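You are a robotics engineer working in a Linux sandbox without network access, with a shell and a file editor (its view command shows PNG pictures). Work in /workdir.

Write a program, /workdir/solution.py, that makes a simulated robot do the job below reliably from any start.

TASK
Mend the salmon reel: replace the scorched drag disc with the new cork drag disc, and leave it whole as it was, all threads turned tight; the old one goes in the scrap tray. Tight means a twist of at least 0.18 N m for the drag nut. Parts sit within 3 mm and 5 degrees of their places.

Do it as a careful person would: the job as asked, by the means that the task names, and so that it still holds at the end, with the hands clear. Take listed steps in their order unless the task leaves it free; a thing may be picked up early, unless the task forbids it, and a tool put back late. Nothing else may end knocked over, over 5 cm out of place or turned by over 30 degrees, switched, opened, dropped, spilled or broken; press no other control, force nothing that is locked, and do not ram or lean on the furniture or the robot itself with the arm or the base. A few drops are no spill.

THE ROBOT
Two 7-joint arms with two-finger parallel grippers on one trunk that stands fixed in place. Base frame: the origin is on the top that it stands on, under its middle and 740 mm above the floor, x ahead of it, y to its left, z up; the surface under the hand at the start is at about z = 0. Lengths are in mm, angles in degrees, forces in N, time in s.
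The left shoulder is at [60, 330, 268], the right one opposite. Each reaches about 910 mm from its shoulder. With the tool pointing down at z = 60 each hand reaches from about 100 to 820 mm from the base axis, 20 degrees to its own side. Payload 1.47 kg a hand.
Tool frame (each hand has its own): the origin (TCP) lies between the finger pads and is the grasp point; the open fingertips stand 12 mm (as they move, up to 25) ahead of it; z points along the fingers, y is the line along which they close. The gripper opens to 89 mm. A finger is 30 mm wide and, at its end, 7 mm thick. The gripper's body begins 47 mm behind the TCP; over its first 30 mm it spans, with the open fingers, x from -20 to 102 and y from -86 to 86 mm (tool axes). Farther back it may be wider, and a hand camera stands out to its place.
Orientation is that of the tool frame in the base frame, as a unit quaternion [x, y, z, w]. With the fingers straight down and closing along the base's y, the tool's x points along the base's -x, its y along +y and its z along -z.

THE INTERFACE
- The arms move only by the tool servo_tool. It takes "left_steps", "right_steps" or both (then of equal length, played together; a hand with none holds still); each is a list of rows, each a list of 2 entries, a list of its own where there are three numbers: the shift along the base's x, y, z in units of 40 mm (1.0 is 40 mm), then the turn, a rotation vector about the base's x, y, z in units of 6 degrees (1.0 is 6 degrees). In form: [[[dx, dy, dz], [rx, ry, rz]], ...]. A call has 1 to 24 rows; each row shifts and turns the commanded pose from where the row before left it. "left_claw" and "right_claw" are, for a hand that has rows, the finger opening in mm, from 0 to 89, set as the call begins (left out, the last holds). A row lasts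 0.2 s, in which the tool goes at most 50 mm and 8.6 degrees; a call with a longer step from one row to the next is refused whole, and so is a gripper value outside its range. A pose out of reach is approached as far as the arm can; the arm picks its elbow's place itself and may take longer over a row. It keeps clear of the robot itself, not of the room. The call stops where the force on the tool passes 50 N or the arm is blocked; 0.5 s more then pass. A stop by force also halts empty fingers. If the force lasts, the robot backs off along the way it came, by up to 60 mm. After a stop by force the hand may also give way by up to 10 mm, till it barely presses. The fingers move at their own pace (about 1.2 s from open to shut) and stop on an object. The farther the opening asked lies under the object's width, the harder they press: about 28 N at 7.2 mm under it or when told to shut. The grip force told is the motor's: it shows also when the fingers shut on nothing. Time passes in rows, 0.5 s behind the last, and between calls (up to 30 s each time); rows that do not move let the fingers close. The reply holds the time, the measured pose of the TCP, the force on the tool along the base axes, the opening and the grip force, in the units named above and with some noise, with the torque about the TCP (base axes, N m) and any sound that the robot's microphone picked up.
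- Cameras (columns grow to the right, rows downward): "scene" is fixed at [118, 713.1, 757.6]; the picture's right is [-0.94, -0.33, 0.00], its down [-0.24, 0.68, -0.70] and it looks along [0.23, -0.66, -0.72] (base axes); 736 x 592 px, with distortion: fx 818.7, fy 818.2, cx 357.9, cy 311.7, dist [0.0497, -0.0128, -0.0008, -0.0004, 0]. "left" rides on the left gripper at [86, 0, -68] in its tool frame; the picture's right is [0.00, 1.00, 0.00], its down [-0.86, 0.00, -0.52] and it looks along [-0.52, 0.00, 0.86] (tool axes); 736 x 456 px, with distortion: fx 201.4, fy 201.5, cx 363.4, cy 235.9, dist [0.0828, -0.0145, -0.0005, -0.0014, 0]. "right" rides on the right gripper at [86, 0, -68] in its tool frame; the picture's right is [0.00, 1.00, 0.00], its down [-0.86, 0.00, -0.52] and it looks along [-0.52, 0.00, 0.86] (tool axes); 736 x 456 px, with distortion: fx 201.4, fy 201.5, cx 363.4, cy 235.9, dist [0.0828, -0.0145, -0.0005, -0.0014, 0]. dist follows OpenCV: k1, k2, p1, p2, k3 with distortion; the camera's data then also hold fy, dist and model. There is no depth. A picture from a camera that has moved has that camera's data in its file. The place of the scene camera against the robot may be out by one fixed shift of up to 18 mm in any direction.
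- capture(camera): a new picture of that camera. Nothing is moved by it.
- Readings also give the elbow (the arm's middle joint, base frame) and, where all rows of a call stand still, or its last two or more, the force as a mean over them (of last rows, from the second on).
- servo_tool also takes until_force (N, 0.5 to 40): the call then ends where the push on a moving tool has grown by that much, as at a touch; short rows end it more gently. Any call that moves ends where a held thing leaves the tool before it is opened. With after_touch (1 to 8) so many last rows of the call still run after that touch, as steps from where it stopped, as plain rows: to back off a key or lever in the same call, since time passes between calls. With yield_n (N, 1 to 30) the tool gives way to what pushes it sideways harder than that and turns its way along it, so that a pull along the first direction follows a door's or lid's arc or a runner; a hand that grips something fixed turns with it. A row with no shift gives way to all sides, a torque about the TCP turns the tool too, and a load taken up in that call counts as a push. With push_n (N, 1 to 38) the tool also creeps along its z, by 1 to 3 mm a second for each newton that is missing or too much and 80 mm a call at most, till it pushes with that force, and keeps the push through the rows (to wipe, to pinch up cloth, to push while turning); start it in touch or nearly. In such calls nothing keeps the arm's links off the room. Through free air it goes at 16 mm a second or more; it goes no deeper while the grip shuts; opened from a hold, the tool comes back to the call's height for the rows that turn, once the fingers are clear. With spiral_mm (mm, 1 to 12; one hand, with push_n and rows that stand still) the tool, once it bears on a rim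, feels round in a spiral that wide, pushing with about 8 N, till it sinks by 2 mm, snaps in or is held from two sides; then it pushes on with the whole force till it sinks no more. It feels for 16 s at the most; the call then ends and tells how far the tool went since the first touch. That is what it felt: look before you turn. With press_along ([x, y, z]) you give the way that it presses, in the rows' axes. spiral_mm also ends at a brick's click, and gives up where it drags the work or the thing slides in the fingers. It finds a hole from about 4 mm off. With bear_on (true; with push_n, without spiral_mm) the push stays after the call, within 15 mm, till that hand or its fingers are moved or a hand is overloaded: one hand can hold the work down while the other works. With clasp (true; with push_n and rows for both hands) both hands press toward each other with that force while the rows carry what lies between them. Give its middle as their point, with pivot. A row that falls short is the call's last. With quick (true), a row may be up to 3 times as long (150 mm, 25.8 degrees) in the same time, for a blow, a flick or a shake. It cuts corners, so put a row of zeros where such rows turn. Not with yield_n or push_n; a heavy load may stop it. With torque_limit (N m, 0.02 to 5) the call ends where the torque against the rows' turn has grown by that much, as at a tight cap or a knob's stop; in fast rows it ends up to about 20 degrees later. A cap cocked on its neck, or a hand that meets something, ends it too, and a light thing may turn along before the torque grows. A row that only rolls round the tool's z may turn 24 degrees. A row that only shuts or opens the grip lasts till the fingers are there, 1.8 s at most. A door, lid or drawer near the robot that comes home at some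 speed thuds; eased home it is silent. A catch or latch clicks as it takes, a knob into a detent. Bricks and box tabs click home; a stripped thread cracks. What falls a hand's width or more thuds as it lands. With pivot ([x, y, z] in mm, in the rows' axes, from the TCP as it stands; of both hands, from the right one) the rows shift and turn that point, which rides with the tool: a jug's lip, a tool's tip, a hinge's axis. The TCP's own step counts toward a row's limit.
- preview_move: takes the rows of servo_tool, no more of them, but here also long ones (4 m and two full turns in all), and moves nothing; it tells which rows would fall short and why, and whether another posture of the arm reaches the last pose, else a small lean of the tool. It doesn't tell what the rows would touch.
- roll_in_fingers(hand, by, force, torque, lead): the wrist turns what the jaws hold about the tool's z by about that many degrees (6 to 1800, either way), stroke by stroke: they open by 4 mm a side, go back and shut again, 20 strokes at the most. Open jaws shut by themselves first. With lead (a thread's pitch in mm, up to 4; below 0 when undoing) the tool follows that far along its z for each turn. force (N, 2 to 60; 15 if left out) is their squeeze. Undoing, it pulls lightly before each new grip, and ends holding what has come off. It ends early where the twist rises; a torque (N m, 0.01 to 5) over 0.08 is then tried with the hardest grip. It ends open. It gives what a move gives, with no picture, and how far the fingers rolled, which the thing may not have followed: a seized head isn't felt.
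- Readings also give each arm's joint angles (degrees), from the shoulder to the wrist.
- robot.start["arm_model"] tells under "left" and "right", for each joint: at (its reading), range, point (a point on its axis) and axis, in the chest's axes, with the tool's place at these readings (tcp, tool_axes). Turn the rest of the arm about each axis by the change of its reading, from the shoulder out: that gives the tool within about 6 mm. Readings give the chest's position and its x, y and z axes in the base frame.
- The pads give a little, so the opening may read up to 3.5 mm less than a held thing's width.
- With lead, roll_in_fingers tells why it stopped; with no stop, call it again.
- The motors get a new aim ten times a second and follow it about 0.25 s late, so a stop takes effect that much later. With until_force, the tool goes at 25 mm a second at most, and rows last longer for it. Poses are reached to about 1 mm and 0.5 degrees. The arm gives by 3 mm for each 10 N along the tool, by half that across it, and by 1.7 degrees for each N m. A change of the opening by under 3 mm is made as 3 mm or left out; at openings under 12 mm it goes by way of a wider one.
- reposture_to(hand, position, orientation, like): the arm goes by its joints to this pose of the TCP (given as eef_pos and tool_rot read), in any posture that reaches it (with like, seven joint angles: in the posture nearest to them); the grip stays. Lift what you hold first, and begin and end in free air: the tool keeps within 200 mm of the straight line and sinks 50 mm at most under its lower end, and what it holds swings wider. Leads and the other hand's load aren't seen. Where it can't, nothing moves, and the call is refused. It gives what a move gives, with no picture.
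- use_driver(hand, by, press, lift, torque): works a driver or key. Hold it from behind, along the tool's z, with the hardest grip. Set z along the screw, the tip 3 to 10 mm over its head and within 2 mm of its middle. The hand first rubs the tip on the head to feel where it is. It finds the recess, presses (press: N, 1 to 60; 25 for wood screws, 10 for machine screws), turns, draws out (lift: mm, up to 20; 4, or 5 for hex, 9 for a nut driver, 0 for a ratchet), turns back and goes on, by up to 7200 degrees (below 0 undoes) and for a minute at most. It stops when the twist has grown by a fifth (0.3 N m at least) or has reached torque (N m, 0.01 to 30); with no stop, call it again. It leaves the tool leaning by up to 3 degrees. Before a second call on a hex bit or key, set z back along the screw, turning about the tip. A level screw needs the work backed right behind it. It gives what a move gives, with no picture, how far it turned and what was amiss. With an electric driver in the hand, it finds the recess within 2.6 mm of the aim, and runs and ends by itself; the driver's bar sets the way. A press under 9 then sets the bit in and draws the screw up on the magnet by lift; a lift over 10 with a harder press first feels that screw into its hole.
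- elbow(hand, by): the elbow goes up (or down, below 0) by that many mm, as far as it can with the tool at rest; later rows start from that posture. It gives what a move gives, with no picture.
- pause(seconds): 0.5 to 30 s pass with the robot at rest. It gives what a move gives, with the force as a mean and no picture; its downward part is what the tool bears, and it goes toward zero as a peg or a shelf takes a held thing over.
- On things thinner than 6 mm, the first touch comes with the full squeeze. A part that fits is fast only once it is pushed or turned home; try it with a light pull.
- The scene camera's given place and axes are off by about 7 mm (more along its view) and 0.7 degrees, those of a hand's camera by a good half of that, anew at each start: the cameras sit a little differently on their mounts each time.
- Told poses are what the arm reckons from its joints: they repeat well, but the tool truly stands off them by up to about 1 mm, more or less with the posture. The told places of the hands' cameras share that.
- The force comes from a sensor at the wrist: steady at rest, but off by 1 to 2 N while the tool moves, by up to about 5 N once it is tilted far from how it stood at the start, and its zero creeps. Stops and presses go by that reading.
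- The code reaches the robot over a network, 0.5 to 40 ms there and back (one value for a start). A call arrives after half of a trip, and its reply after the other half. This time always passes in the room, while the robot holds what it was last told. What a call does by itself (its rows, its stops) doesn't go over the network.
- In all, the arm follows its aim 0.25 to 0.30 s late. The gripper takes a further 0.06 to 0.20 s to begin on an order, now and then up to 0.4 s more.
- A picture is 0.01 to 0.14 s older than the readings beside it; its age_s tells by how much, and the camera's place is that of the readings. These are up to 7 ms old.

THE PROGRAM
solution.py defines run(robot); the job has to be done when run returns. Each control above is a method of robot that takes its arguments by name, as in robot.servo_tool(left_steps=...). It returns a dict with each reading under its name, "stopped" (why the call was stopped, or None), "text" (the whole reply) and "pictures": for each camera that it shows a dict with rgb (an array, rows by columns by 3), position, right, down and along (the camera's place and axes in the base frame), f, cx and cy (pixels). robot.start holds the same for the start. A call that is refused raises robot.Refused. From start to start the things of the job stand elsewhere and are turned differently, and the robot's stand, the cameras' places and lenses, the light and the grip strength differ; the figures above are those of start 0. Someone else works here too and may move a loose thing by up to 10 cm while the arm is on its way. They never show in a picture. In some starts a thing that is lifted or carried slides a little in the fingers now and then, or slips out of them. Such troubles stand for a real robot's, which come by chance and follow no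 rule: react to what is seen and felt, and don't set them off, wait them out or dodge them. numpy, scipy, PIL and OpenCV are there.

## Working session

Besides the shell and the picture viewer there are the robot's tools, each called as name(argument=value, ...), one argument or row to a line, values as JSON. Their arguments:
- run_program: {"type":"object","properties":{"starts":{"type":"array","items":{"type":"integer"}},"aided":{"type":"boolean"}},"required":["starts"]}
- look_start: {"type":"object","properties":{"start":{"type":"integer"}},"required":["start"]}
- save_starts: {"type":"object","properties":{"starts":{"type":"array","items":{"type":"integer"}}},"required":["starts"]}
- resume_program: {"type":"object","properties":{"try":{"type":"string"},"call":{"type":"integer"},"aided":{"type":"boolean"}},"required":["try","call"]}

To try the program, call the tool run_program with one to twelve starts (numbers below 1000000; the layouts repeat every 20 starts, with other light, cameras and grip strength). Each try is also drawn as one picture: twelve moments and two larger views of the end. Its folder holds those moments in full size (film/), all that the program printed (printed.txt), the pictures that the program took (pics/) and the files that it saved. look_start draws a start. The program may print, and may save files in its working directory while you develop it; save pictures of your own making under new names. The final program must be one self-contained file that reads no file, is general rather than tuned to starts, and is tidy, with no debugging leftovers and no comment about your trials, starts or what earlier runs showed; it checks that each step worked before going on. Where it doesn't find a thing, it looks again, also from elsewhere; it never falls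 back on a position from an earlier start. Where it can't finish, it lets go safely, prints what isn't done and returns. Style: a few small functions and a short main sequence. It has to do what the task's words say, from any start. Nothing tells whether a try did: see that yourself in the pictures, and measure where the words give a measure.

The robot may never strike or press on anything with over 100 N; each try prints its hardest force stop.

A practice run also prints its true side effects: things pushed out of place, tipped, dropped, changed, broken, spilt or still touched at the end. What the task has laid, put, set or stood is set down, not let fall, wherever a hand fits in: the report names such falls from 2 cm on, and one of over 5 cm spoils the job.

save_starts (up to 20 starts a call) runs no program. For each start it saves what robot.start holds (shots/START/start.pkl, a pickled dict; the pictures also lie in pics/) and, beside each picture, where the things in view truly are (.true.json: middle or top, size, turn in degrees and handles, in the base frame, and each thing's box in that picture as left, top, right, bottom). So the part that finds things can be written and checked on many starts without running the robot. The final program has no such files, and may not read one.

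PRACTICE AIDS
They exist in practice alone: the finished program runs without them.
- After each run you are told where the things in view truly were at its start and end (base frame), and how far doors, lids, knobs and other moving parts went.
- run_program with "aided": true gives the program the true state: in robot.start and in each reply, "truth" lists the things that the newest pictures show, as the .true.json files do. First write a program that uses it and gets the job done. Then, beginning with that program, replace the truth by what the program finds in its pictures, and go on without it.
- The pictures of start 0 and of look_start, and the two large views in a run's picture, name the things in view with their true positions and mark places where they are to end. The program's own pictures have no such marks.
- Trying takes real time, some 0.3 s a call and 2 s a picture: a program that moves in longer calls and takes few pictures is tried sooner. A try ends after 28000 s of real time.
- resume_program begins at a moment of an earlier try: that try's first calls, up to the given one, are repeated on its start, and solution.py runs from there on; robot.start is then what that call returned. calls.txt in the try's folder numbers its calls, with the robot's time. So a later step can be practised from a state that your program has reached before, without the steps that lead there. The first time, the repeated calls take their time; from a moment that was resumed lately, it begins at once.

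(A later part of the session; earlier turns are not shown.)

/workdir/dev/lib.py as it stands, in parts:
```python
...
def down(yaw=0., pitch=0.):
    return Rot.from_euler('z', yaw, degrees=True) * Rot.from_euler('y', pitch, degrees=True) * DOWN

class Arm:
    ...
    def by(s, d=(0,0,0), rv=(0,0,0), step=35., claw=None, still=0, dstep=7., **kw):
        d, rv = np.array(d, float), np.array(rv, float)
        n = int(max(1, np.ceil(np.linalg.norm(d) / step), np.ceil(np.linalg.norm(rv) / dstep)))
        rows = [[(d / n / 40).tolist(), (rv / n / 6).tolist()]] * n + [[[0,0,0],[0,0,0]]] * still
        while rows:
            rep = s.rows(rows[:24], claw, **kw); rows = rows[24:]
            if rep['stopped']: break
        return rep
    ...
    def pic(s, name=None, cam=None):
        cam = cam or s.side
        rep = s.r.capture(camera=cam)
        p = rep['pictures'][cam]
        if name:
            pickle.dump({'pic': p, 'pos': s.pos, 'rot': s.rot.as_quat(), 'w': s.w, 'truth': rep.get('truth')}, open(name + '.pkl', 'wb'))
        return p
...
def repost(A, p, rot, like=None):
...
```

View /workdir/dev/a.png

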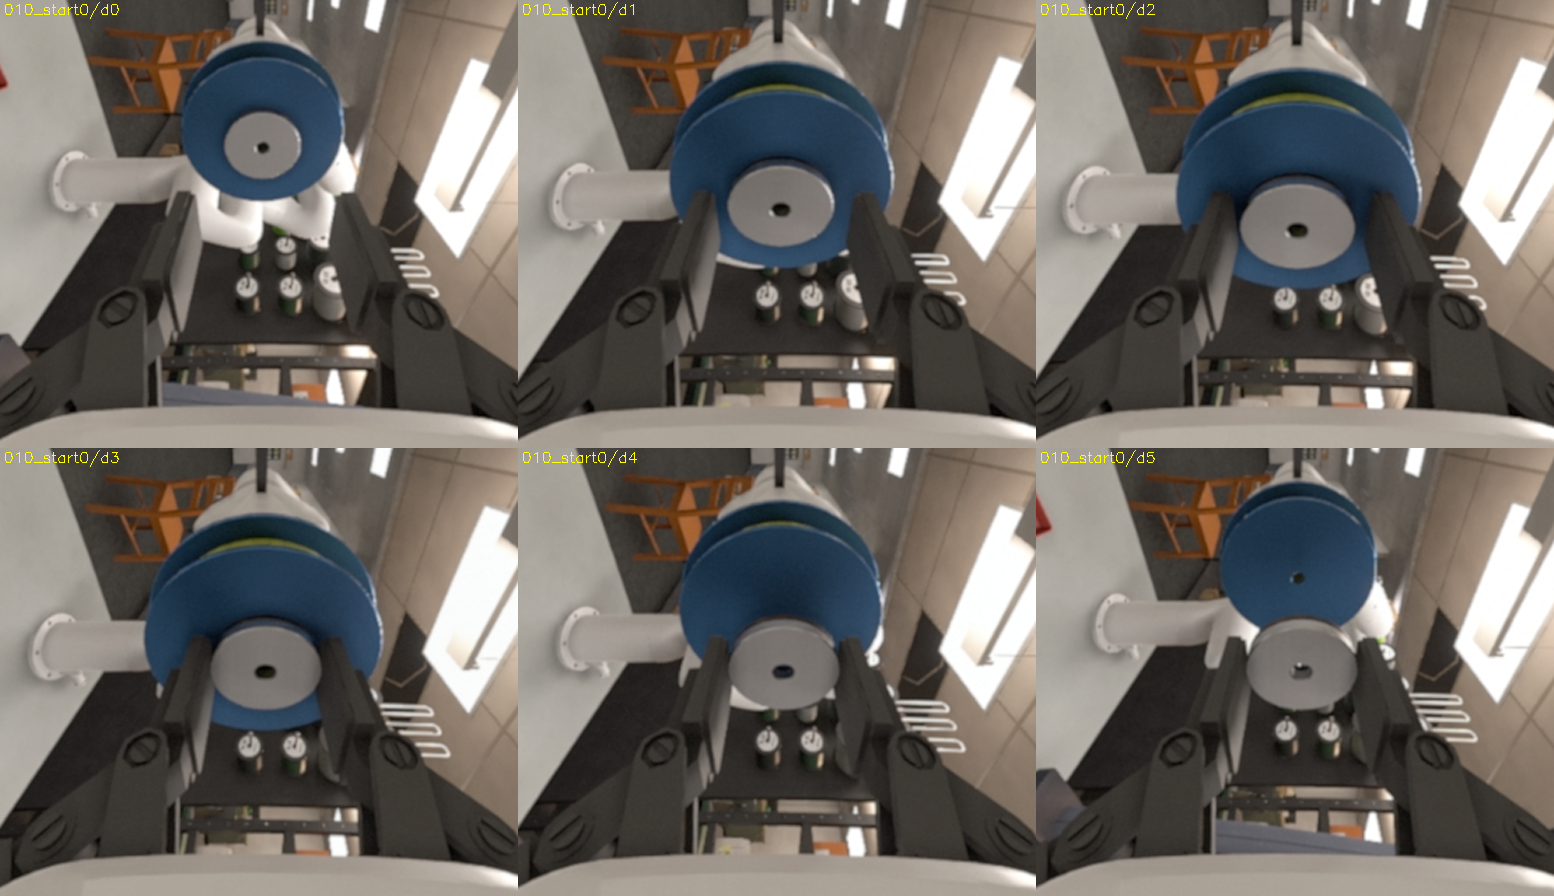

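```bash
cd /workdir; ls; ls runs dev; cat dev/lib.py; cat dev/e1.py; cat dev/mont.py
```

```text
dev
pics
runs
shots
solution.py
start0
dev:
a.png
b.png
e1.py
k1.py
lib.py
mont.py
sceneA.png
sceneB.png

runs:
002_start0
003_start0
004_start0
005_start0
006_start0
007_start0
008_start0
009_start0
010_start0
import numpy as np, cv2, pickle
np.set_printoptions(suppress=True)
from scipy.spatial.transform import Rotation as Rot

DOWN = Rot.from_quat([0, 1, 0, 0])
def down(yaw=0., pitch=0.):
    return Rot.from_euler('z', yaw, degrees=True) * Rot.from_euler('y', pitch, degrees=True) * DOWN

class Arm:
    def __init__(s, robot, side):
        s.r, s.side = robot, side
        s.take(robot.start)
    def take(s, rep):
        s.rep = rep
        s.pos = np.array(rep[s.side + '_eef_pos'], float)
        s.rot = Rot.from_quat(rep[s.side + '_tool_rot'])
        s.f = np.array(rep[s.side + '_wrist_force']); s.t = np.array(rep[s.side + '_torque'])
        s.w = rep[s.side + '_grip_width']; s.g = rep[s.side + '_grasp_force']
        return rep
    def show(s, tag=''):
        e = (s.rot * DOWN.inv()).as_euler('xyz', degrees=True)
        print(f"{tag:14s} t={s.rep['time']:.1f} {s.side} p={s.pos.round(1)} e={e.round(1)} f={s.f} t={s.t} w={s.w} g={s.g} j={s.rep[s.side+'_joint angles']} stop={s.rep['stopped']} {s.rep.get('sound','')}")
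    def rows(s, rows, claw=None, **kw):
        a = {s.side + '_steps': rows}
        if claw is not None: a[s.side + '_claw'] = float(claw)
        return s.take(s.r.servo_tool(**a, **kw))
    def by(s, d=(0,0,0), rv=(0,0,0), step=35., claw=None, still=0, dstep=7., **kw):
        d, rv = np.array(d, float), np.array(rv, float)
        n = int(max(1, np.ceil(np.linalg.norm(d) / step), np.ceil(np.linalg.norm(rv) / dstep)))
        rows = [[(d / n / 40).tolist(), (rv / n / 6).tolist()]] * n + [[[0,0,0],[0,0,0]]] * still
        while rows:
            rep = s.rows(rows[:24], claw, **kw); rows = rows[24:]
            if rep['stopped']: break
        return rep
    def to(s, p, rot=None, **kw):
        rv = (0,0,0) if rot is None else (rot * s.rot.inv()).as_rotvec(degrees=True)
        return s.by(np.array(p, float) - s.pos, rv, **kw)
    def grip(s, w):
        return s.rows([[[0,0,0],[0,0,0]]], w)
    def pic(s, name=None, cam=None):
        cam = cam or s.side
        rep = s.r.capture(camera=cam)
        p = rep['pictures'][cam]
        if name:
            pickle.dump({'pic': p, 'pos': s.pos, 'rot': s.rot.as_quat(), 'w': s.w, 'truth': rep.get('truth')}, open(name + '.pkl', 'wb'))
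        return p
def truth(rep, name):
    t = rep['truth']
    if isinstance(t, dict): t = t['things']
    for x in t:
        if x['name'] == name: return x
def tr(A, *names):
    rep = A.r.capture(camera=A.side)
    for x in rep['truth']:
        if not names or any(n in x['name'] for n in names): print('   ', {k: v for k, v in x.items() if k != 'box'})
    return rep
def extra(rep):
    for l in rep['text'].split('\n'):
        if not l.startswith(('left_', 'right_', 'chest', 'time')): print('   >', l)
def tip(w): return 12 + np.sqrt(55**2 - (35.47 - (89 - w) / 2)**2) - 42.04
class Kin:
    def __init__(s, start, side):
        m = start['arm_model'][side]; o = np.array(start['chest position'])
        s.q0 = np.array(m['at']); s.P = np.array(m['point']) + o; s.A = np.array(m['axis']); s.A /= np.linalg.norm(s.A, axis=1)[:, None]
        s.lo, s.hi = np.array(m['range']).T
        s.tcp = np.array(m['tcp']) + o; s.R0 = Rot.from_matrix(np.array(m['tool_axes']).T).as_matrix()
    def fk(s, q):
        R, t = np.eye(3), np.zeros(3); P = []; A = []
        for i, Ri in enumerate(Rot.from_rotvec(s.A * np.radians(q - s.q0)[:, None]).as_matrix()):
            P.append(R @ s.P[i] + t); A.append(R @ s.A[i])
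            t = t + R @ (s.P[i] - Ri @ s.P[i]); R = R @ Ri
        return R @ s.tcp + t, R @ s.R0, np.array(P), np.array(A)
    def ik(s, p, rot, q, pull=None, n=80):
        q = np.array(q, float); Rt = rot.as_matrix()
        for it in range(n):
            x, R, P, A = s.fk(q)
            e = np.r_[(p - x) / 250, Rot.from_matrix(Rt @ R.T).as_rotvec()]
            J = np.c_[np.cross(A, x - P) / 250, A].T
            Ji = J.T @ np.linalg.inv(J @ J.T + 1e-3 * np.eye(6))
            d = Ji @ e
            if it < n - 15:
                u = (2 * q - s.lo - s.hi) / (s.hi - s.lo)
                g = -0.3 * u**7 if pull is None else np.radians(pull - q) * .3
                d += (np.eye(7) - Ji @ J) @ g
            d *= min(1, .3 / (np.abs(d).max() + 1e-9))
            q = np.clip(q + np.degrees(d), s.lo, s.hi)
        return q, np.linalg.norm(e) * 250
def frame(z, x):
    z = np.array(z, float); z /= np.linalg.norm(z); x = np.array(x, float); x -= z * (x @ z); x /= np.linalg.norm(x)
    return Rot.from_matrix(np.c_[x, np.cross(z, x), z])
def repost(A, p, rot, like=None):
    kw = {} if like is None else {'like': [float(x) for x in like]}
    try:
        A.take(A.r.reposture_to(hand=A.side, position=[float(x) for x in p], orientation=rot.as_quat().tolist(), **kw))
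    except A.r.Refused as e:
        print('REFUSED', e); return False
    A.show('repost'); print('   elbow', A.rep[A.side + '_elbow']); extra(A.rep)
    return True
def run(robot):
    L, R = Arm(robot, 'left'), Arm(robot, 'right')
    R.show()
    X, Z = 350, 400
    lrot = frame((0,-1,0),(1,0,0)); rrot = frame((0,1,0),(1,0,0))
    repost(L, [X, 100, Z], lrot, [28,-33,-11,153,94,71,-31])
    R.to([X, -60, Z], down(-180), step=25); R.show()
    R.to([X, -45, Z], rrot, dstep=6, still=3); R.show(); print(R.rep['right_elbow'])
    L.to([X, 100, Z], lrot, claw=56, still=3); L.show(); L.pic('d0'); tr(L, 'scorch', 'spool')
    y = -45 + 55.3 + tip(56)
    L.to([X, y+12, Z], lrot, step=15, still=3); L.show(); L.pic('d1')
    L.by((0,-20,0), step=2, until_force=3); L.show('touch'); R.take(L.rep); R.show(); L.pic('d2'); print(y)
    L.by((0,3,0)); L.grip(30); L.by(still=4); L.show('grip'); R.take(L.rep); R.show(); L.pic('d3')
    for i in range(12):
        rep = L.by((0,2,0), still=3); L.show('pull'); R.take(rep); R.show(); extra(rep)
    L.pic('d4'); tr(L, 'scorch', 'spool')
    L.by((0,50,0), step=10, still=3); L.pic('d5'); tr(L, 'scorch', 'spool')
import sys,pickle,cv2,numpy as np
# usage: mont.py out cols scale crop(x0,y0,x1,y1 or -) gamma files...
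out,cols,sc,crop,gam=sys.argv[1],int(sys.argv[2]),float(sys.argv[3]),sys.argv[4],float(sys.argv[5])
ims=[]
for f in sys.argv[6:]:
    if f.endswith('.pkl'):
        d=pickle.load(open(f,'rb')); im=(d['pic'] if 'pic' in d else d)['rgb'][...,::-1]
    else: im=cv2.imread(f)
    if crop!='-':
        x0,y0,x1,y1=map(int,crop.split(',')); im=im[y0:y1,x0:x1]
    im=((im/255.)**gam*255).astype(np.uint8)
    im=cv2.resize(im,None,fx=sc,fy=sc,interpolation=cv2.INTER_CUBIC if sc>1 else cv2.INTER_AREA)
    cv2.putText(im,'/'.join(f.split('/')[-2:]).rsplit('.',1)[0][-28:],(3,14),0,.5,(0,255,255),1)
    ims.append(im)
h=max(i.shape[0] for i in ims); w=max(i.shape[1] for i in ims)
ims=[cv2.copyMakeBorder(i,0,h-i.shape[0],0,w-i.shape[1],0) for i in ims]
while len(ims)%cols: ims.append(ims[0]*0)
cv2.imwrite(out,np.vstack([np.hstack(ims[i:i+cols]) for i in range(0,len(ims),cols)]))
```

View /workdir/start0/pics/000_scene.png

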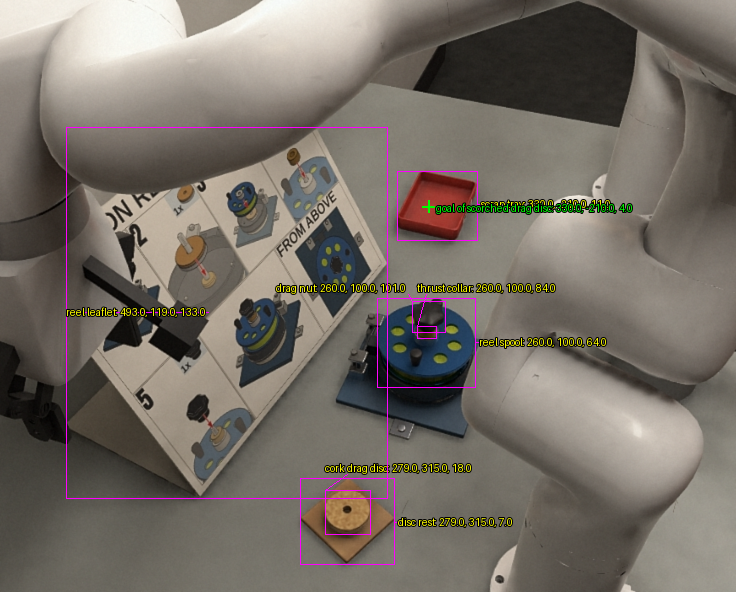

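```bash
cd /workdir; cat > dev/lay.py <<'E'
import json,glob,pickle,numpy as np
for s in range(20):
    T={}
    for f in glob.glob(f'shots/{s}/pics/*.true.json'):
        for t in json.load(open(f))['things']: T[t['name']]=t
    st=pickle.load(open(f'shots/{s}/start.pkl','rb'))
    g=lambda n:(T[n]['centre'][:2],T[n]['yaw']) if n in T else None
    print(s,'reel',g('reel spool'),'cork',g('cork drag disc'),'rest',g('disc rest'),'tray',g('scrap tray'),'leaf',g('reel leaflet'),'L',np.round(st['left_eef_pos']),'R',np.round(st['right_eef_pos']))
print(T)
E
python3 dev/lay.py; ls runs/002_start0 runs/006_start0 runs/007_start0 runs/008_start0 runs/010_start0
```

```text
0 reel ([260.0, 100.0], -90.0) cork ([279.0, 315.0], -116.0) rest ([279.0, 315.0], -116.0) tray ([330.0, -210.0], -90.0) leaf ([493.0, 119.0], -100.0) L [442. 423. 294.] R [386. -67. 366.]
1 reel ([260.0, 100.0], -90.0) cork ([180.0, 285.0], -66.0) rest ([180.0, 285.0], -66.0) tray ([330.0, -210.0], -90.0) leaf ([538.0, 12.0], -102.0) L [395. 313. 320.] R [384. -76. 389.]
2 reel ([210.0, 50.0], -90.0) cork ([187.0, 292.0], -107.0) rest ([187.0, 292.0], -107.0) tray ([280.0, -260.0], -90.0) leaf ([487.0, 59.0], -90.0) L [387. 252. 290.] R [386. -69. 346.]
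3 reel ([260.0, 0.0], -90.0) cork ([114.0, 107.0], -89.0) rest None tray ([330.0, -310.0], -90.0) leaf ([582.0, -9.0], -78.0) L [381.  92. 372.] R [ 392. -246.  307.]
4 reel ([160.0, -50.0], -90.0) cork ([118.0, 171.0], -122.0) rest None tray ([230.0, -360.0], -90.0) leaf ([446.0, -10.0], -81.0) L [462.  25. 320.] R [ 438. -449.  302.]
5 reel ([210.0, 50.0], -90.0) cork ([97.0, 211.0], -59.0) rest ([97.0, 211.0], -59.0) tray ([280.0, -260.0], -90.0) leaf ([520.0, 152.0], -95.0) L [353. 169. 363.] R [ 376. -110.  331.]
6 reel ([160.0, 50.0], -90.0) cork ([193.0, 204.0], -87.0) rest ([193.0, 204.0], -87.0) tray ([230.0, -260.0], -90.0) leaf ([485.0, -56.0], -99.0) L [400. 232. 291.] R [ 370. -127.  372.]
7 reel ([210.0, 0.0], -90.0) cork ([65.0, 188.0], -60.0) rest None tray ([280.0, -310.0], -90.0) leaf ([512.0, 48.0], -106.0) L [376. 110. 344.] R [ 399. -234.  339.]
8 reel ([210.0, -50.0], -90.0) cork ([231.0, 158.0], -78.0) rest ([231.0, 158.0], -78.0) tray ([280.0, -360.0], -90.0) leaf ([477.0, 56.0], -81.0) L [462.  24. 320.] R [ 260. -677.  294.]
9 reel ([260.0, 0.0], -90.0) cork ([190.0, 267.0], -60.0) rest ([190.0, 267.0], -60.0) tray ([330.0, -310.0], -90.0) leaf ([541.0, 2.0], -83.0) L [378. 103. 290.] R [ 362. -151.  390.]
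10 reel ([160.0, 150.0], -90.0) cork ([215.0, 408.0], -114.0) rest ([215.0, 408.0], -114.0) tray ([230.0, -160.0], -90.0) leaf ([479.0, 127.0], -80.0) L [307. 428. 397.] R [515.  20. 290.]
11 reel ([160.0, 150.0], -90.0) cork ([235.0, 441.0], -104.0) rest ([235.0, 441.0], -104.0) tray ([230.0, -160.0], -90.0) leaf ([399.0, 216.0], -89.0) L [352. 365. 371.] R [390.  38. 292.]
12 reel ([260.0, 0.0], -90.0) cork ([193.0, 263.0], -87.0) rest ([193.0, 263.0], -87.0) tray ([330.0, -310.0], -90.0) leaf ([565.0, 115.0], -101.0) L [352. 171. 324.] R [ 432. -165.  300.]
13 reel ([160.0, 0.0], -90.0) cork ([78.0, 217.0], -90.0) rest None tray ([230.0, -310.0], -90.0) leaf ([485.0, -104.0], -81.0) L [382.  86. 343.] R [ 352. -172.  332.]
14 reel ([160.0, 50.0], -90.0) cork ([134.0, 201.0], -86.0) rest ([134.0, 201.0], -86.0) tray ([230.0, -260.0], -90.0) leaf ([450.0, 134.0], -110.0) L [411. 268. 337.] R [384. -80. 387.]
15 reel ([260.0, 0.0], -90.0) cork ([256.0, 280.0], -113.0) rest ([256.0, 280.0], -113.0) tray ([330.0, -310.0], -90.0) leaf ([545.0, -125.0], -97.0) L [360. 155. 337.] R [ 344. -186.  357.]
16 reel ([210.0, 50.0], -90.0) cork ([216.0, 323.0], -99.0) rest ([216.0, 323.0], -99.0) tray ([280.0, -260.0], -90.0) leaf ([528.0, -38.0], -86.0) L [378. 267. 355.] R [ 377. -104.  379.]
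17 reel ([210.0, 0.0], -90.0) cork ([167.0, 272.0], -95.0) rest ([167.0, 272.0], -95.0) tray ([280.0, -310.0], -90.0) leaf ([514.0, 5.0], -103.0) L [368. 135. 366.] R [ 355. -166.  367.]
18 reel ([210.0, 0.0], -90.0) cork ([178.0, 285.0], -94.0) rest ([178.0, 285.0], -94.0) tray ([280.0, -310.0], -90.0) leaf ([431.0, 75.0], -83.0) L [357. 160. 348.] R [ 367. -138.  381.]
19 reel ([210.0, 150.0], -90.0) cork ([201.0, 325.0], -92.0) rest ([201.0, 325.0], -92.0) tray ([280.0, -160.0], -90.0) leaf ([524.0, 63.0], -88.0) L [331. 472. 393.] R [462.  29. 294.]
{'cork drag disc': {'name': 'cork drag disc', 'centre': [201.0, 325.0, 18.0], 'size': [46.0, 46.0, 9.0], 'yaw': -92.0, 'tilt': 0, 'foot_top_z': [13.0, 22.0], 'box': [259, 58, 290, 96]}, 'reel spool': {'name': 'reel spool', 'centre': [210.0, 150.0, 64.0], 'size': [112.0, 112.0, 47.0], 'yaw': -90.0, 'tilt': 0, 'foot_top_z': [41.0, 88.0], 'box': [86, 18, 195, 123]}, 'thrust collar': {'name': 'thrust collar', 'centre': [210.0, 150.0, 84.0], 'size': [22.0, 22.0, 9.0], 'yaw': -90.0, 'tilt': 0, 'foot_top_z': [80.0, 89.0], 'box': [125, 63, 141, 84]}, 'drag nut': {'name': 'drag nut', 'centre': [210.0, 150.0, 101.0], 'size': [36.0, 36.0, 23.0], 'yaw': -90.0, 'tilt': 0, 'foot_top_z': [89.0, 112.0], 'box': [90, 50, 135, 90]}, 'reel scrap': {'name': 'reel scrap', 'top': [280.0, -160.0, 4.0], 'size': [114.0, 84.0], 'yaw': -90.0}, 'reel leaflet': {'name': 'reel leaflet', 'centre': [524.0, 63.0, 133.0], 'size': [420.0, 193.0, 265.0], 'yaw': -88.0, 'tilt': 0, 'foot_top_z': [0.0, 265.0], 'box': [-14, 196, 294, 358]}, 'scrap tray': {'name': 'scrap tray', 'centre': [280.0, -160.0, 11.0], 'size': [120.0, 90.0, 22.0], 'yaw': -90.0, 'tilt': 0, 'foot_top_z': [0.0, 22.0], 'box': [-35, 93, 67, 150]}, 'disc rest': {'name': 'disc rest', 'centre': [201.0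, 325.0, 7.0], 'size': [70.0, 70.0, 13.0], 'yaw': -92.0, 'tilt': 0, 'foot_top_z': [0.0, 13.0], 'box': [251, 49, 302, 106]}}
runs/002_start0:
calls.txt
film
film.png
pics
printed.txt
solution.py
v0.pkl
v1.pkl
v10.pkl
v11.pkl
v2.pkl
v3.pkl
v4.pkl
v5.pkl
v6.pkl
v7.pkl
v8.pkl
v9.pkl

runs/006_start0:
b0.pkl
b1.pkl
b10.pkl
b11.pkl
b12.pkl
b13.pkl
b14.pkl
b2.pkl
b3.pkl
b4.pkl
b5.pkl
b6.pkl
b7.pkl
b8.pkl
b9.pkl
calls.txt
film
film.png
pics
printed.txt
solution.py

runs/007_start0:
c0.pkl
c1.pkl
c2.pkl
c3.pkl
c4.pkl
c5.pkl
c6.pkl
c7.pkl
calls.txt
film
film.png
pics
printed.txt
solution.py

runs/008_start0:
calls.txt
d0.pkl
d1.pkl
d2.pkl
d3.pkl
film
film.png
pics
printed.txt
solution.py

runs/010_start0:
calls.txt
d0.pkl
d1.pkl
d2.pkl
d3.pkl
d4.pkl
d5.pkl
film
film.png
pics
printed.txt
solution.py
```

```bash
cd /workdir; python3 dev/mont.py dev/a.png 3 0.7 - 0.8 runs/002_start0/v*.pkl
```

```text
(no output)
```

View /workdir/dev/a.png

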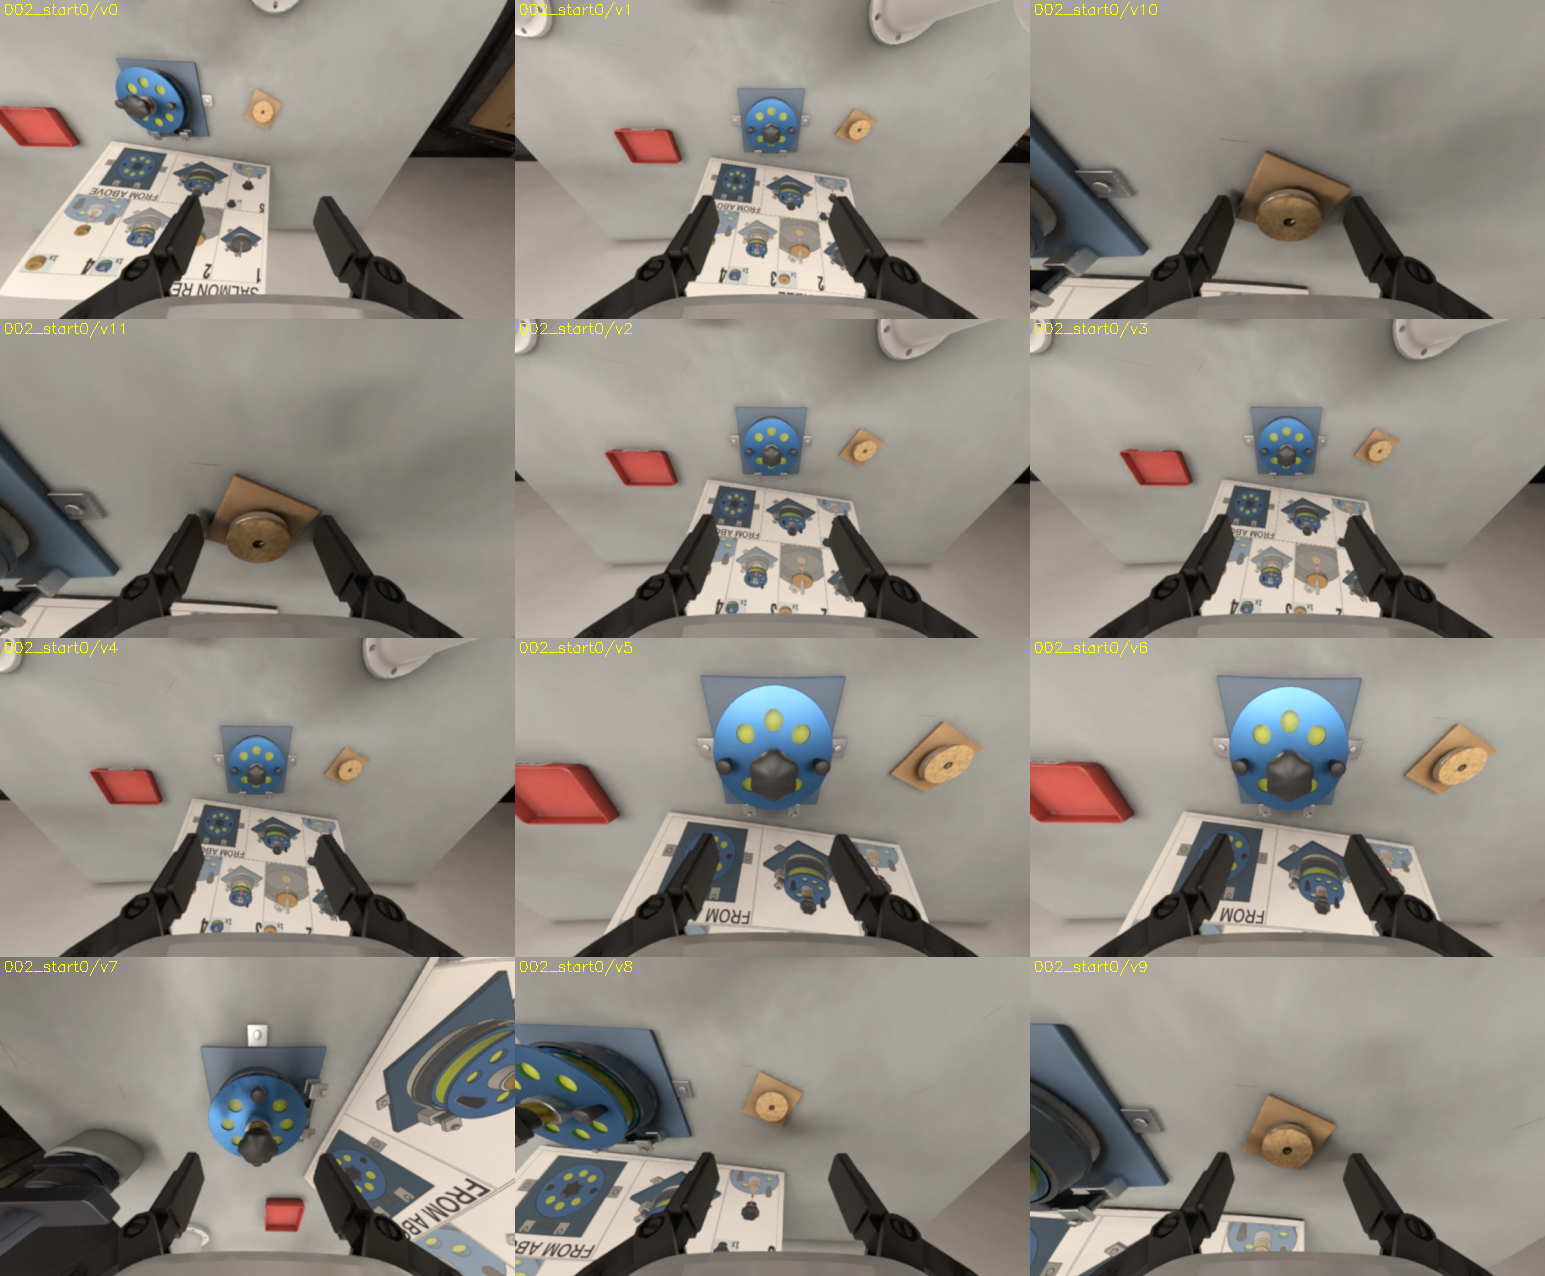

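```bash
cd /workdir; python3 dev/mont.py dev/a.png 4 0.55 - 0.8 $(ls runs/006_start0/b*.pkl | sort -V) runs/007_start0/c*.pkl runs/010_start0/d[0345].pkl; cat runs/006_start0/solution.py | sed -n '/^def run/,$p'; cat runs/007_start0/solution.py | sed -n '/^def run/,$p'
```

```text
def run(robot):
    L, R = Arm(robot, 'left'), Arm(robot, 'right')
    c = np.array([260., 100, 0])
    R.by(rv=(0,0,-150), dstep=20); R.show()
    R.to([c[0], c[1], 160], down(-90), still=2); R.pic('b0'); R.show()
    n = [180, -60]
    R.to([*n, 160], down(-90)); R.pic('b1')
    R.to([*n, 45], down(-90), still=2); R.show()
    R.by((0,0,-20), step=2, until_force=3); R.show('set'); tr(R, 'nut')
    R.grip(55); R.by((0,0,30)); R.pic('b2'); tr(R, 'nut')
    R.to([*n, 160], down(-90))
    R.to([c[0], c[1], 160], down(-90), claw=40); R.pic('b3')
    R.to([c[0], c[1]-50, 135], down(-90)); R.pic('b4')
    R.to([c[0], c[1], 135], down(-90)); R.pic('b5')
    R.to([c[0], c[1], 106.5], down(-90), step=4, until_force=5); R.show(); 
    R.to([c[0], c[1], 106.5], down(-90), still=2); R.show(); R.pic('b6')
    R.grip(10); R.show('grip'); R.pic('b7')
    R.by((0,0,30), step=4, until_force=10); R.show('lift'); tr(R, 'collar', 'spool'); R.pic('b8')
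    n = [180, -120]
    R.to([c[0], c[1], 160], down(-90))
    R.to([*n, 160], down(-90)); R.pic('b9')
    R.to([*n, 40], down(-90), still=2); R.show()
    R.by((0,0,-20), step=2, until_force=3); R.show('set'); tr(R, 'collar')
    R.grip(45); R.by((0,0,30)); R.pic('b10'); tr(R, 'collar')
    R.to([*n, 160], down(-90))
    R.to([c[0], c[1], 135], down(-90)); R.pic('b11')
    R.to([c[0], c[1], 105], down(-90), still=2)
    R.by((0,0,-20), step=2, until_force=3); R.show('flange'); R.pic('b12')
    R.by((0,0,3)); R.grip(15); R.show('grip'); R.pic('b13')
    R.by((0,0,70), step=4, until_force=15); R.show('lift'); tr(R); R.pic('b14')
def run(robot):
    L, R = Arm(robot, 'left'), Arm(robot, 'right')
    c = np.array([260., 100, 0])
    n = [290, -70]
    R.to([*n, 166], down(-90)); R.show()
    R.to([*n, 66], down(-90), still=2); R.show()
    R.by((0,0,-20), step=2, until_force=4); R.show('set'); tr(R, 'spool')
    R.grip(45); R.by((0,0,40)); R.pic('c0'); tr(R, 'spool')
    R.to([*n, 160], down(-90))
    R.to([c[0], c[1], 160], down(-90), claw=62); R.pic('c1'); tr(R)
    R.to([c[0], c[1]-60, 140], down(-90)); R.pic('c2')
    R.to([c[0], c[1]+50, 140], down(-90)); R.pic('c3')
    R.to([c[0], c[1], 140], down(-90), still=2); R.pic('c4')
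    R.to([c[0], c[1], 100], down(-90), still=2); R.pic('c5')
    R.to([c[0], c[1], 75], down(-90), step=4, until_force=4); R.show(); R.pic('c6')
    R.by((0,0,-40), step=2, until_force=3); R.show('floor'); R.pic('c7')
```

View /workdir/dev/a.png

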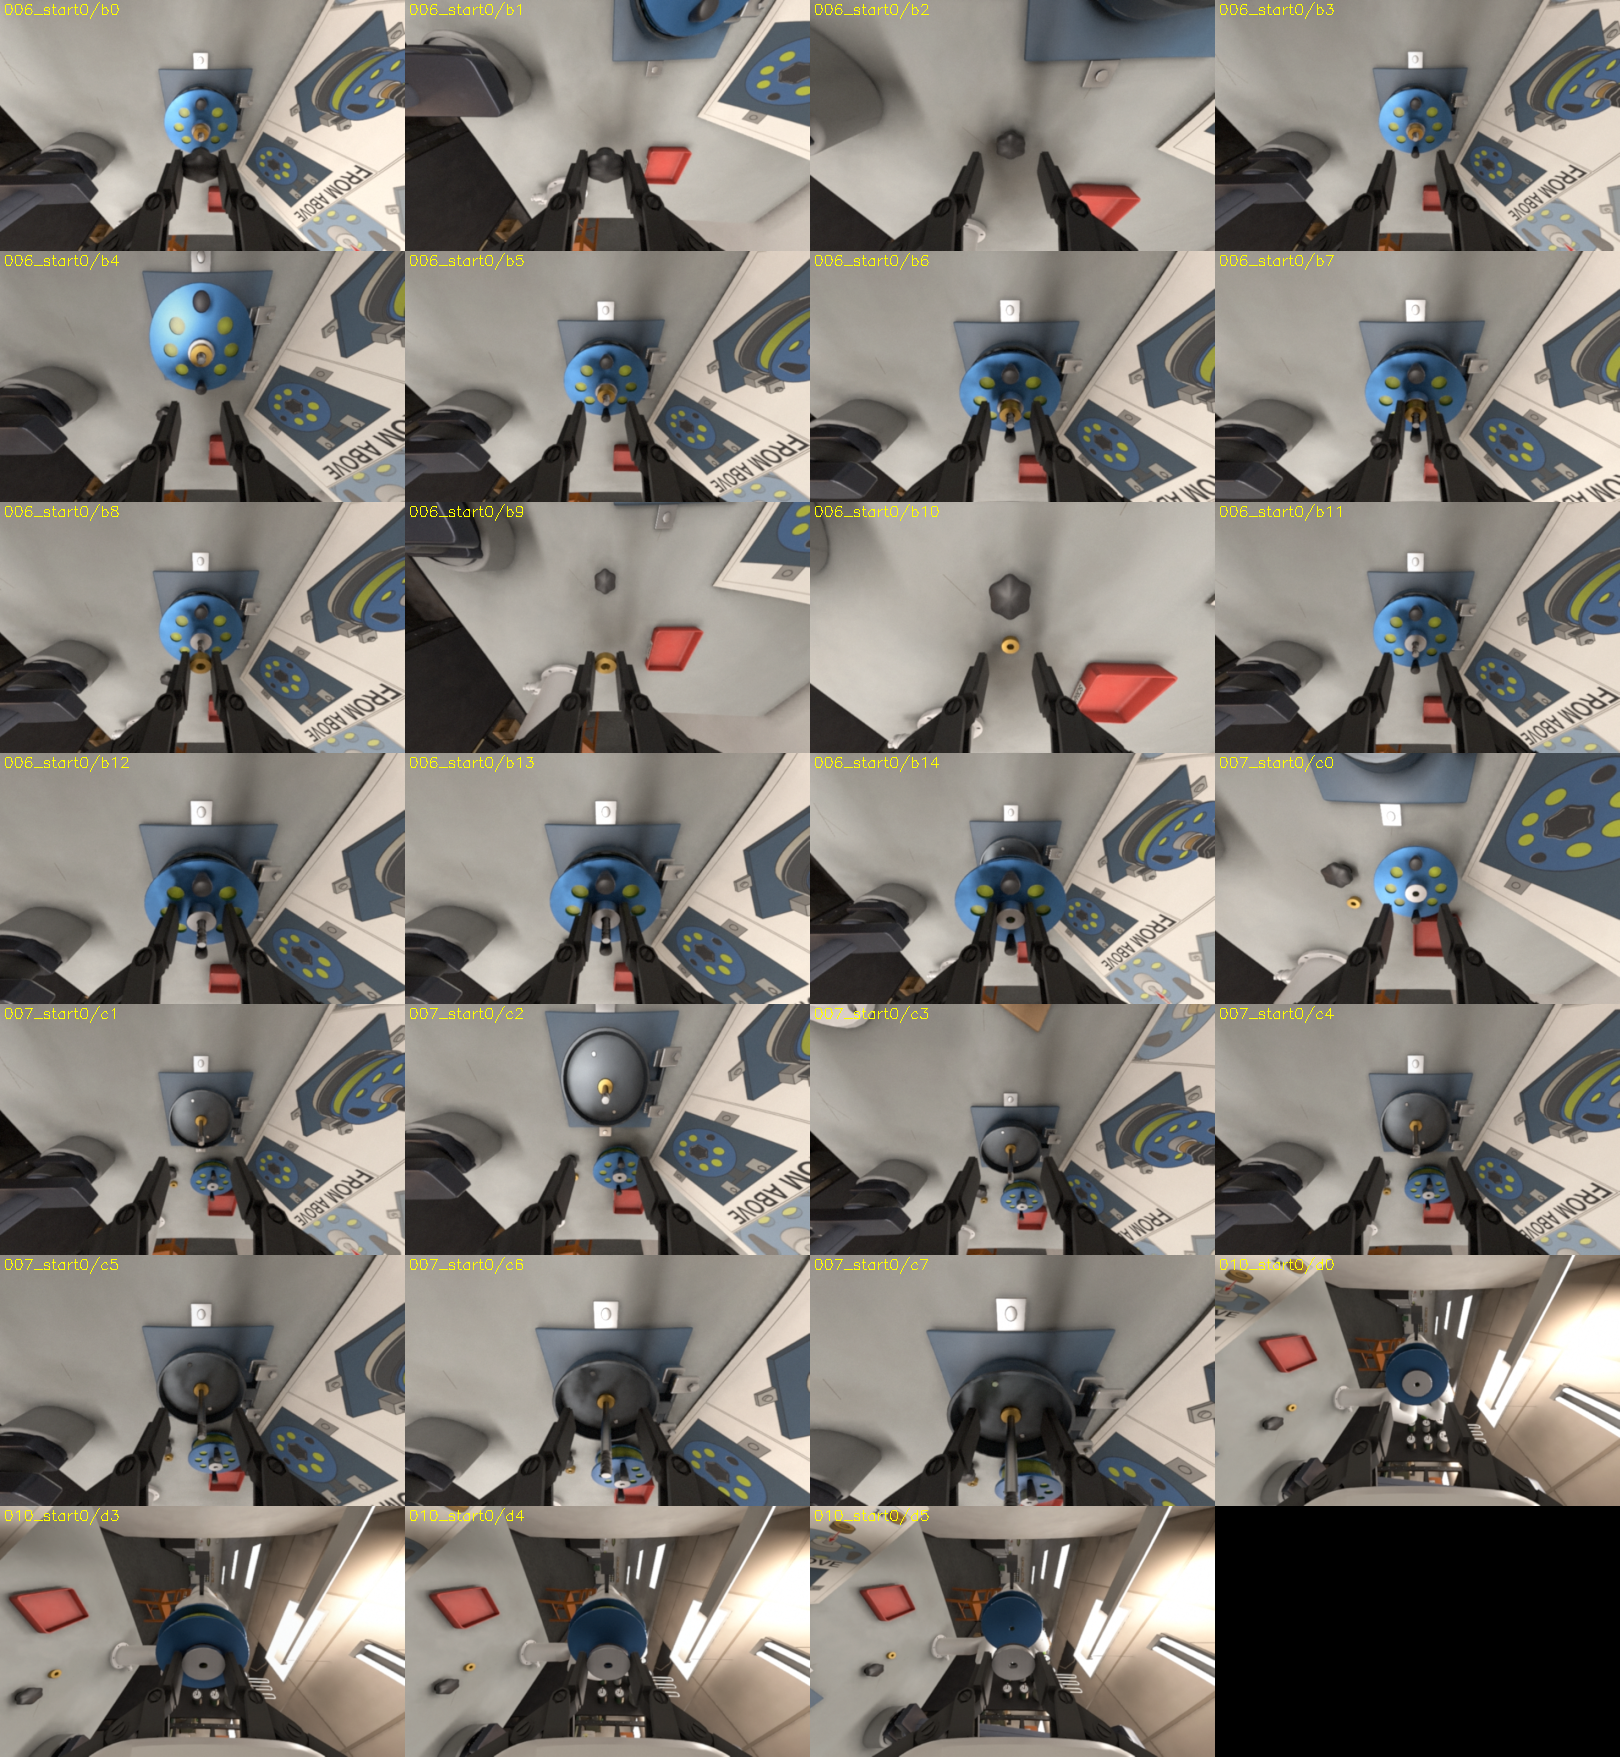

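```bash
cd /workdir; cat > dev/e2.py <<'E'
DISCS=[(279,315),(180,285),(187,292),(114,107),(118,171),(97,211),(193,204),(65,188),(231,158),(190,267),(215,408),(235,441),(193,263),(78,217),(134,201),(256,280),(216,323),(167,272),(178,285),(201,325)]
def prev(A,p,rot):
    d=(np.array(p,float)-A.pos)/40; rv=(rot*A.rot.inv()).as_rotvec(degrees=True)/6
    try:
        rep=A.r.preview_move(**{A.side+'_steps':[[[0,0,0],rv.tolist()],[[d[0],d[1],0],[0,0,0]],[[0,0,d[2]],[0,0,0]]]})
    except A.r.Refused as e:
        return 'REF '+str(e)
    return rep
def run(robot):
    L, R = Arm(robot, 'left'), Arm(robot, 'right')
    L.by((0,0,100)); R.by((0,0,40))
    repost(L,[290,660,400],down(235),[0,0,0,100,0,100,0])
    repost(R,[290,-660,400],down(-235),[0,0,0,100,0,100,0])
    L.pic('h0'); R.pic('h1'); L.pic('h2','scene')
    repost(L,[400,330,400],down(180),[0,0,0,100,0,100,0])
    first=True
    for x,y in DISCS[1::2]+[(215,408)]:
        hd=np.degrees(np.arctan2(y-330,x-60))
        for dy in (180,):
            r=prev(L,[x,y,38],down(hd+dy))
            if first: print(r); first=False
            print('L',x,y,round(hd),dy,r if isinstance(r,str) else r['text'])
    repost(L,[290,660,400],down(235),[0,0,0,100,0,100,0])
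    repost(R,[300,0,400],down(-135),[45,0,0,100,0,100,0])
    for x,y in DISCS:
        hd=np.degrees(np.arctan2(y-330,x-60))
        r=prev(R,[x,y,38],down(hd+180))
        print('R',x,y,round(hd),r if isinstance(r,str) else r['text'])
E
cat dev/lib.py dev/e2.py > solution.py
```

```text
(no output)
```

run_program(
  starts=[13],
  aided=true,
)

```text
start 13: the program ran to its end; ended at 16 s after 41 calls; force stops 0; side effects: none; picture: runs/011_start13/film.png
truly, at the start (base frame, mm): cork drag disc middle [78.0, 217.0, 18.0], turned -90.0 degrees; reel spool middle [160.0, 0.0, 64.0], turned -90.0 degrees; thrust collar middle [160.0, 0.0, 84.0], turned -90.0 degrees; drag nut middle [160.0, 0.0, 101.0], turned -90.0 degrees; reel scrap top [230.0, -310.0, 4.0], turned -90.0 degrees; reel leaflet middle [485.0, -104.0, 133.0], turned -81.0 degrees; scrap tray middle [230.0, -310.0, 11.0], turned -90.0 degrees
truly, at the end (base frame, mm): cork drag disc middle [78.0, 217.0, 18.0], turned -90.0 degrees; reel spool middle [160.0, 0.0, 64.0], turned -90.0 degrees; thrust collar middle [160.0, 0.0, 84.0], turned -90.0 degrees; drag nut middle [160.0, 0.0, 101.0], turned -90.0 degrees; reel scrap top [230.0, -310.0, 4.0], turned -90.0 degrees; reel leaflet middle [485.0, -104.0, 133.0], turned -81.0 degrees
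w is in reach
R 190 267 -26 right hand would fall short: row 2, 3 (row 2: the arm is stretched; short by 10.0 mm and 0.0 degrees; no clear posture reaches the last pose from here; it does with the tool turned by [-14.0, 7.0, 0.0] degrees about the base axes)
R 215 408 27 right hand would fall short: row 2, 3 (row 2: the arm is stretched; short by 167.0 mm and 0.0 degrees; no clear posture reaches the last pose from here; it does with the tool turned by [27.0, 14.0, 0.0] degrees about the base axes)
R 235 441 32 right hand would fall short: row 2, 3 (row 2: the arm is stretched; short by 204.0 mm and 0.0 degrees; no clear posture reaches the last pose from here; it does with the tool turned by [29.0, -7.0, 0.0] degrees about the base axes)
R 193 263 -27 right hand would fall short: row 3 (row 3: the arm would meet the other arm; short by 163.0 mm and 0.0 degrees; another posture of the arm reaches the last pose)
R 78 217 -81 right hand would fall short: row 2, 3 (row 2: the arm would meet the other arm; short by 39.0 mm and 0.0 degrees; no clear posture reaches the last pose from here; it does with the tool turned by [15.0, 2.0, 0.0] degrees about the base axes)
R 134 201 -60 right hand would fall short: row 3 (row 3: the arm would meet the other arm; short by 305.0 mm and 0.0 degrees; no clear posture reaches the last pose from here; it does with the tool turned by [-7.0, 13.0, 0.0] degrees about the base axes)
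R 256 280 -14 right hand would fall short: row 2, 3 (row 2: the arm is stretched; short by 42.0 mm and 0.0 degrees; another posture of the arm reaches the last pose)
R 216 323 -3 right hand would fall short: row 2, 3 (row 2: the arm is stretched; short by 77.0 mm and 0.0 degrees; another posture of the arm reaches the last pose)
R 167 272 -28 right hand would fall short: row 2, 3 (row 2: the arm is stretched; short by 10.0 mm and 0.0 degrees; no clear posture reaches the last pose from here; it does with the tool turned by [-4.0, 14.0, 0.0] degrees about the base axes)
R 178 285 -21 right hand would fall short: row 2, 3 (row 2: the arm is stretched; short by 27.0 mm and 0.0 degrees; no clear posture reaches the last pose from here; it does with the tool turned by [-6.0, 14.0, 0.0] degrees about the base axes)
R 201 325 -2 right hand would fall short: row 2, 3 (row 2: the arm is stretched; short by 77.0 mm and 0.0 degrees; no clear posture reaches the last pose from here; it does with the tool turned by [15.0, -1.0, 0.0] degrees about the base axes)
```

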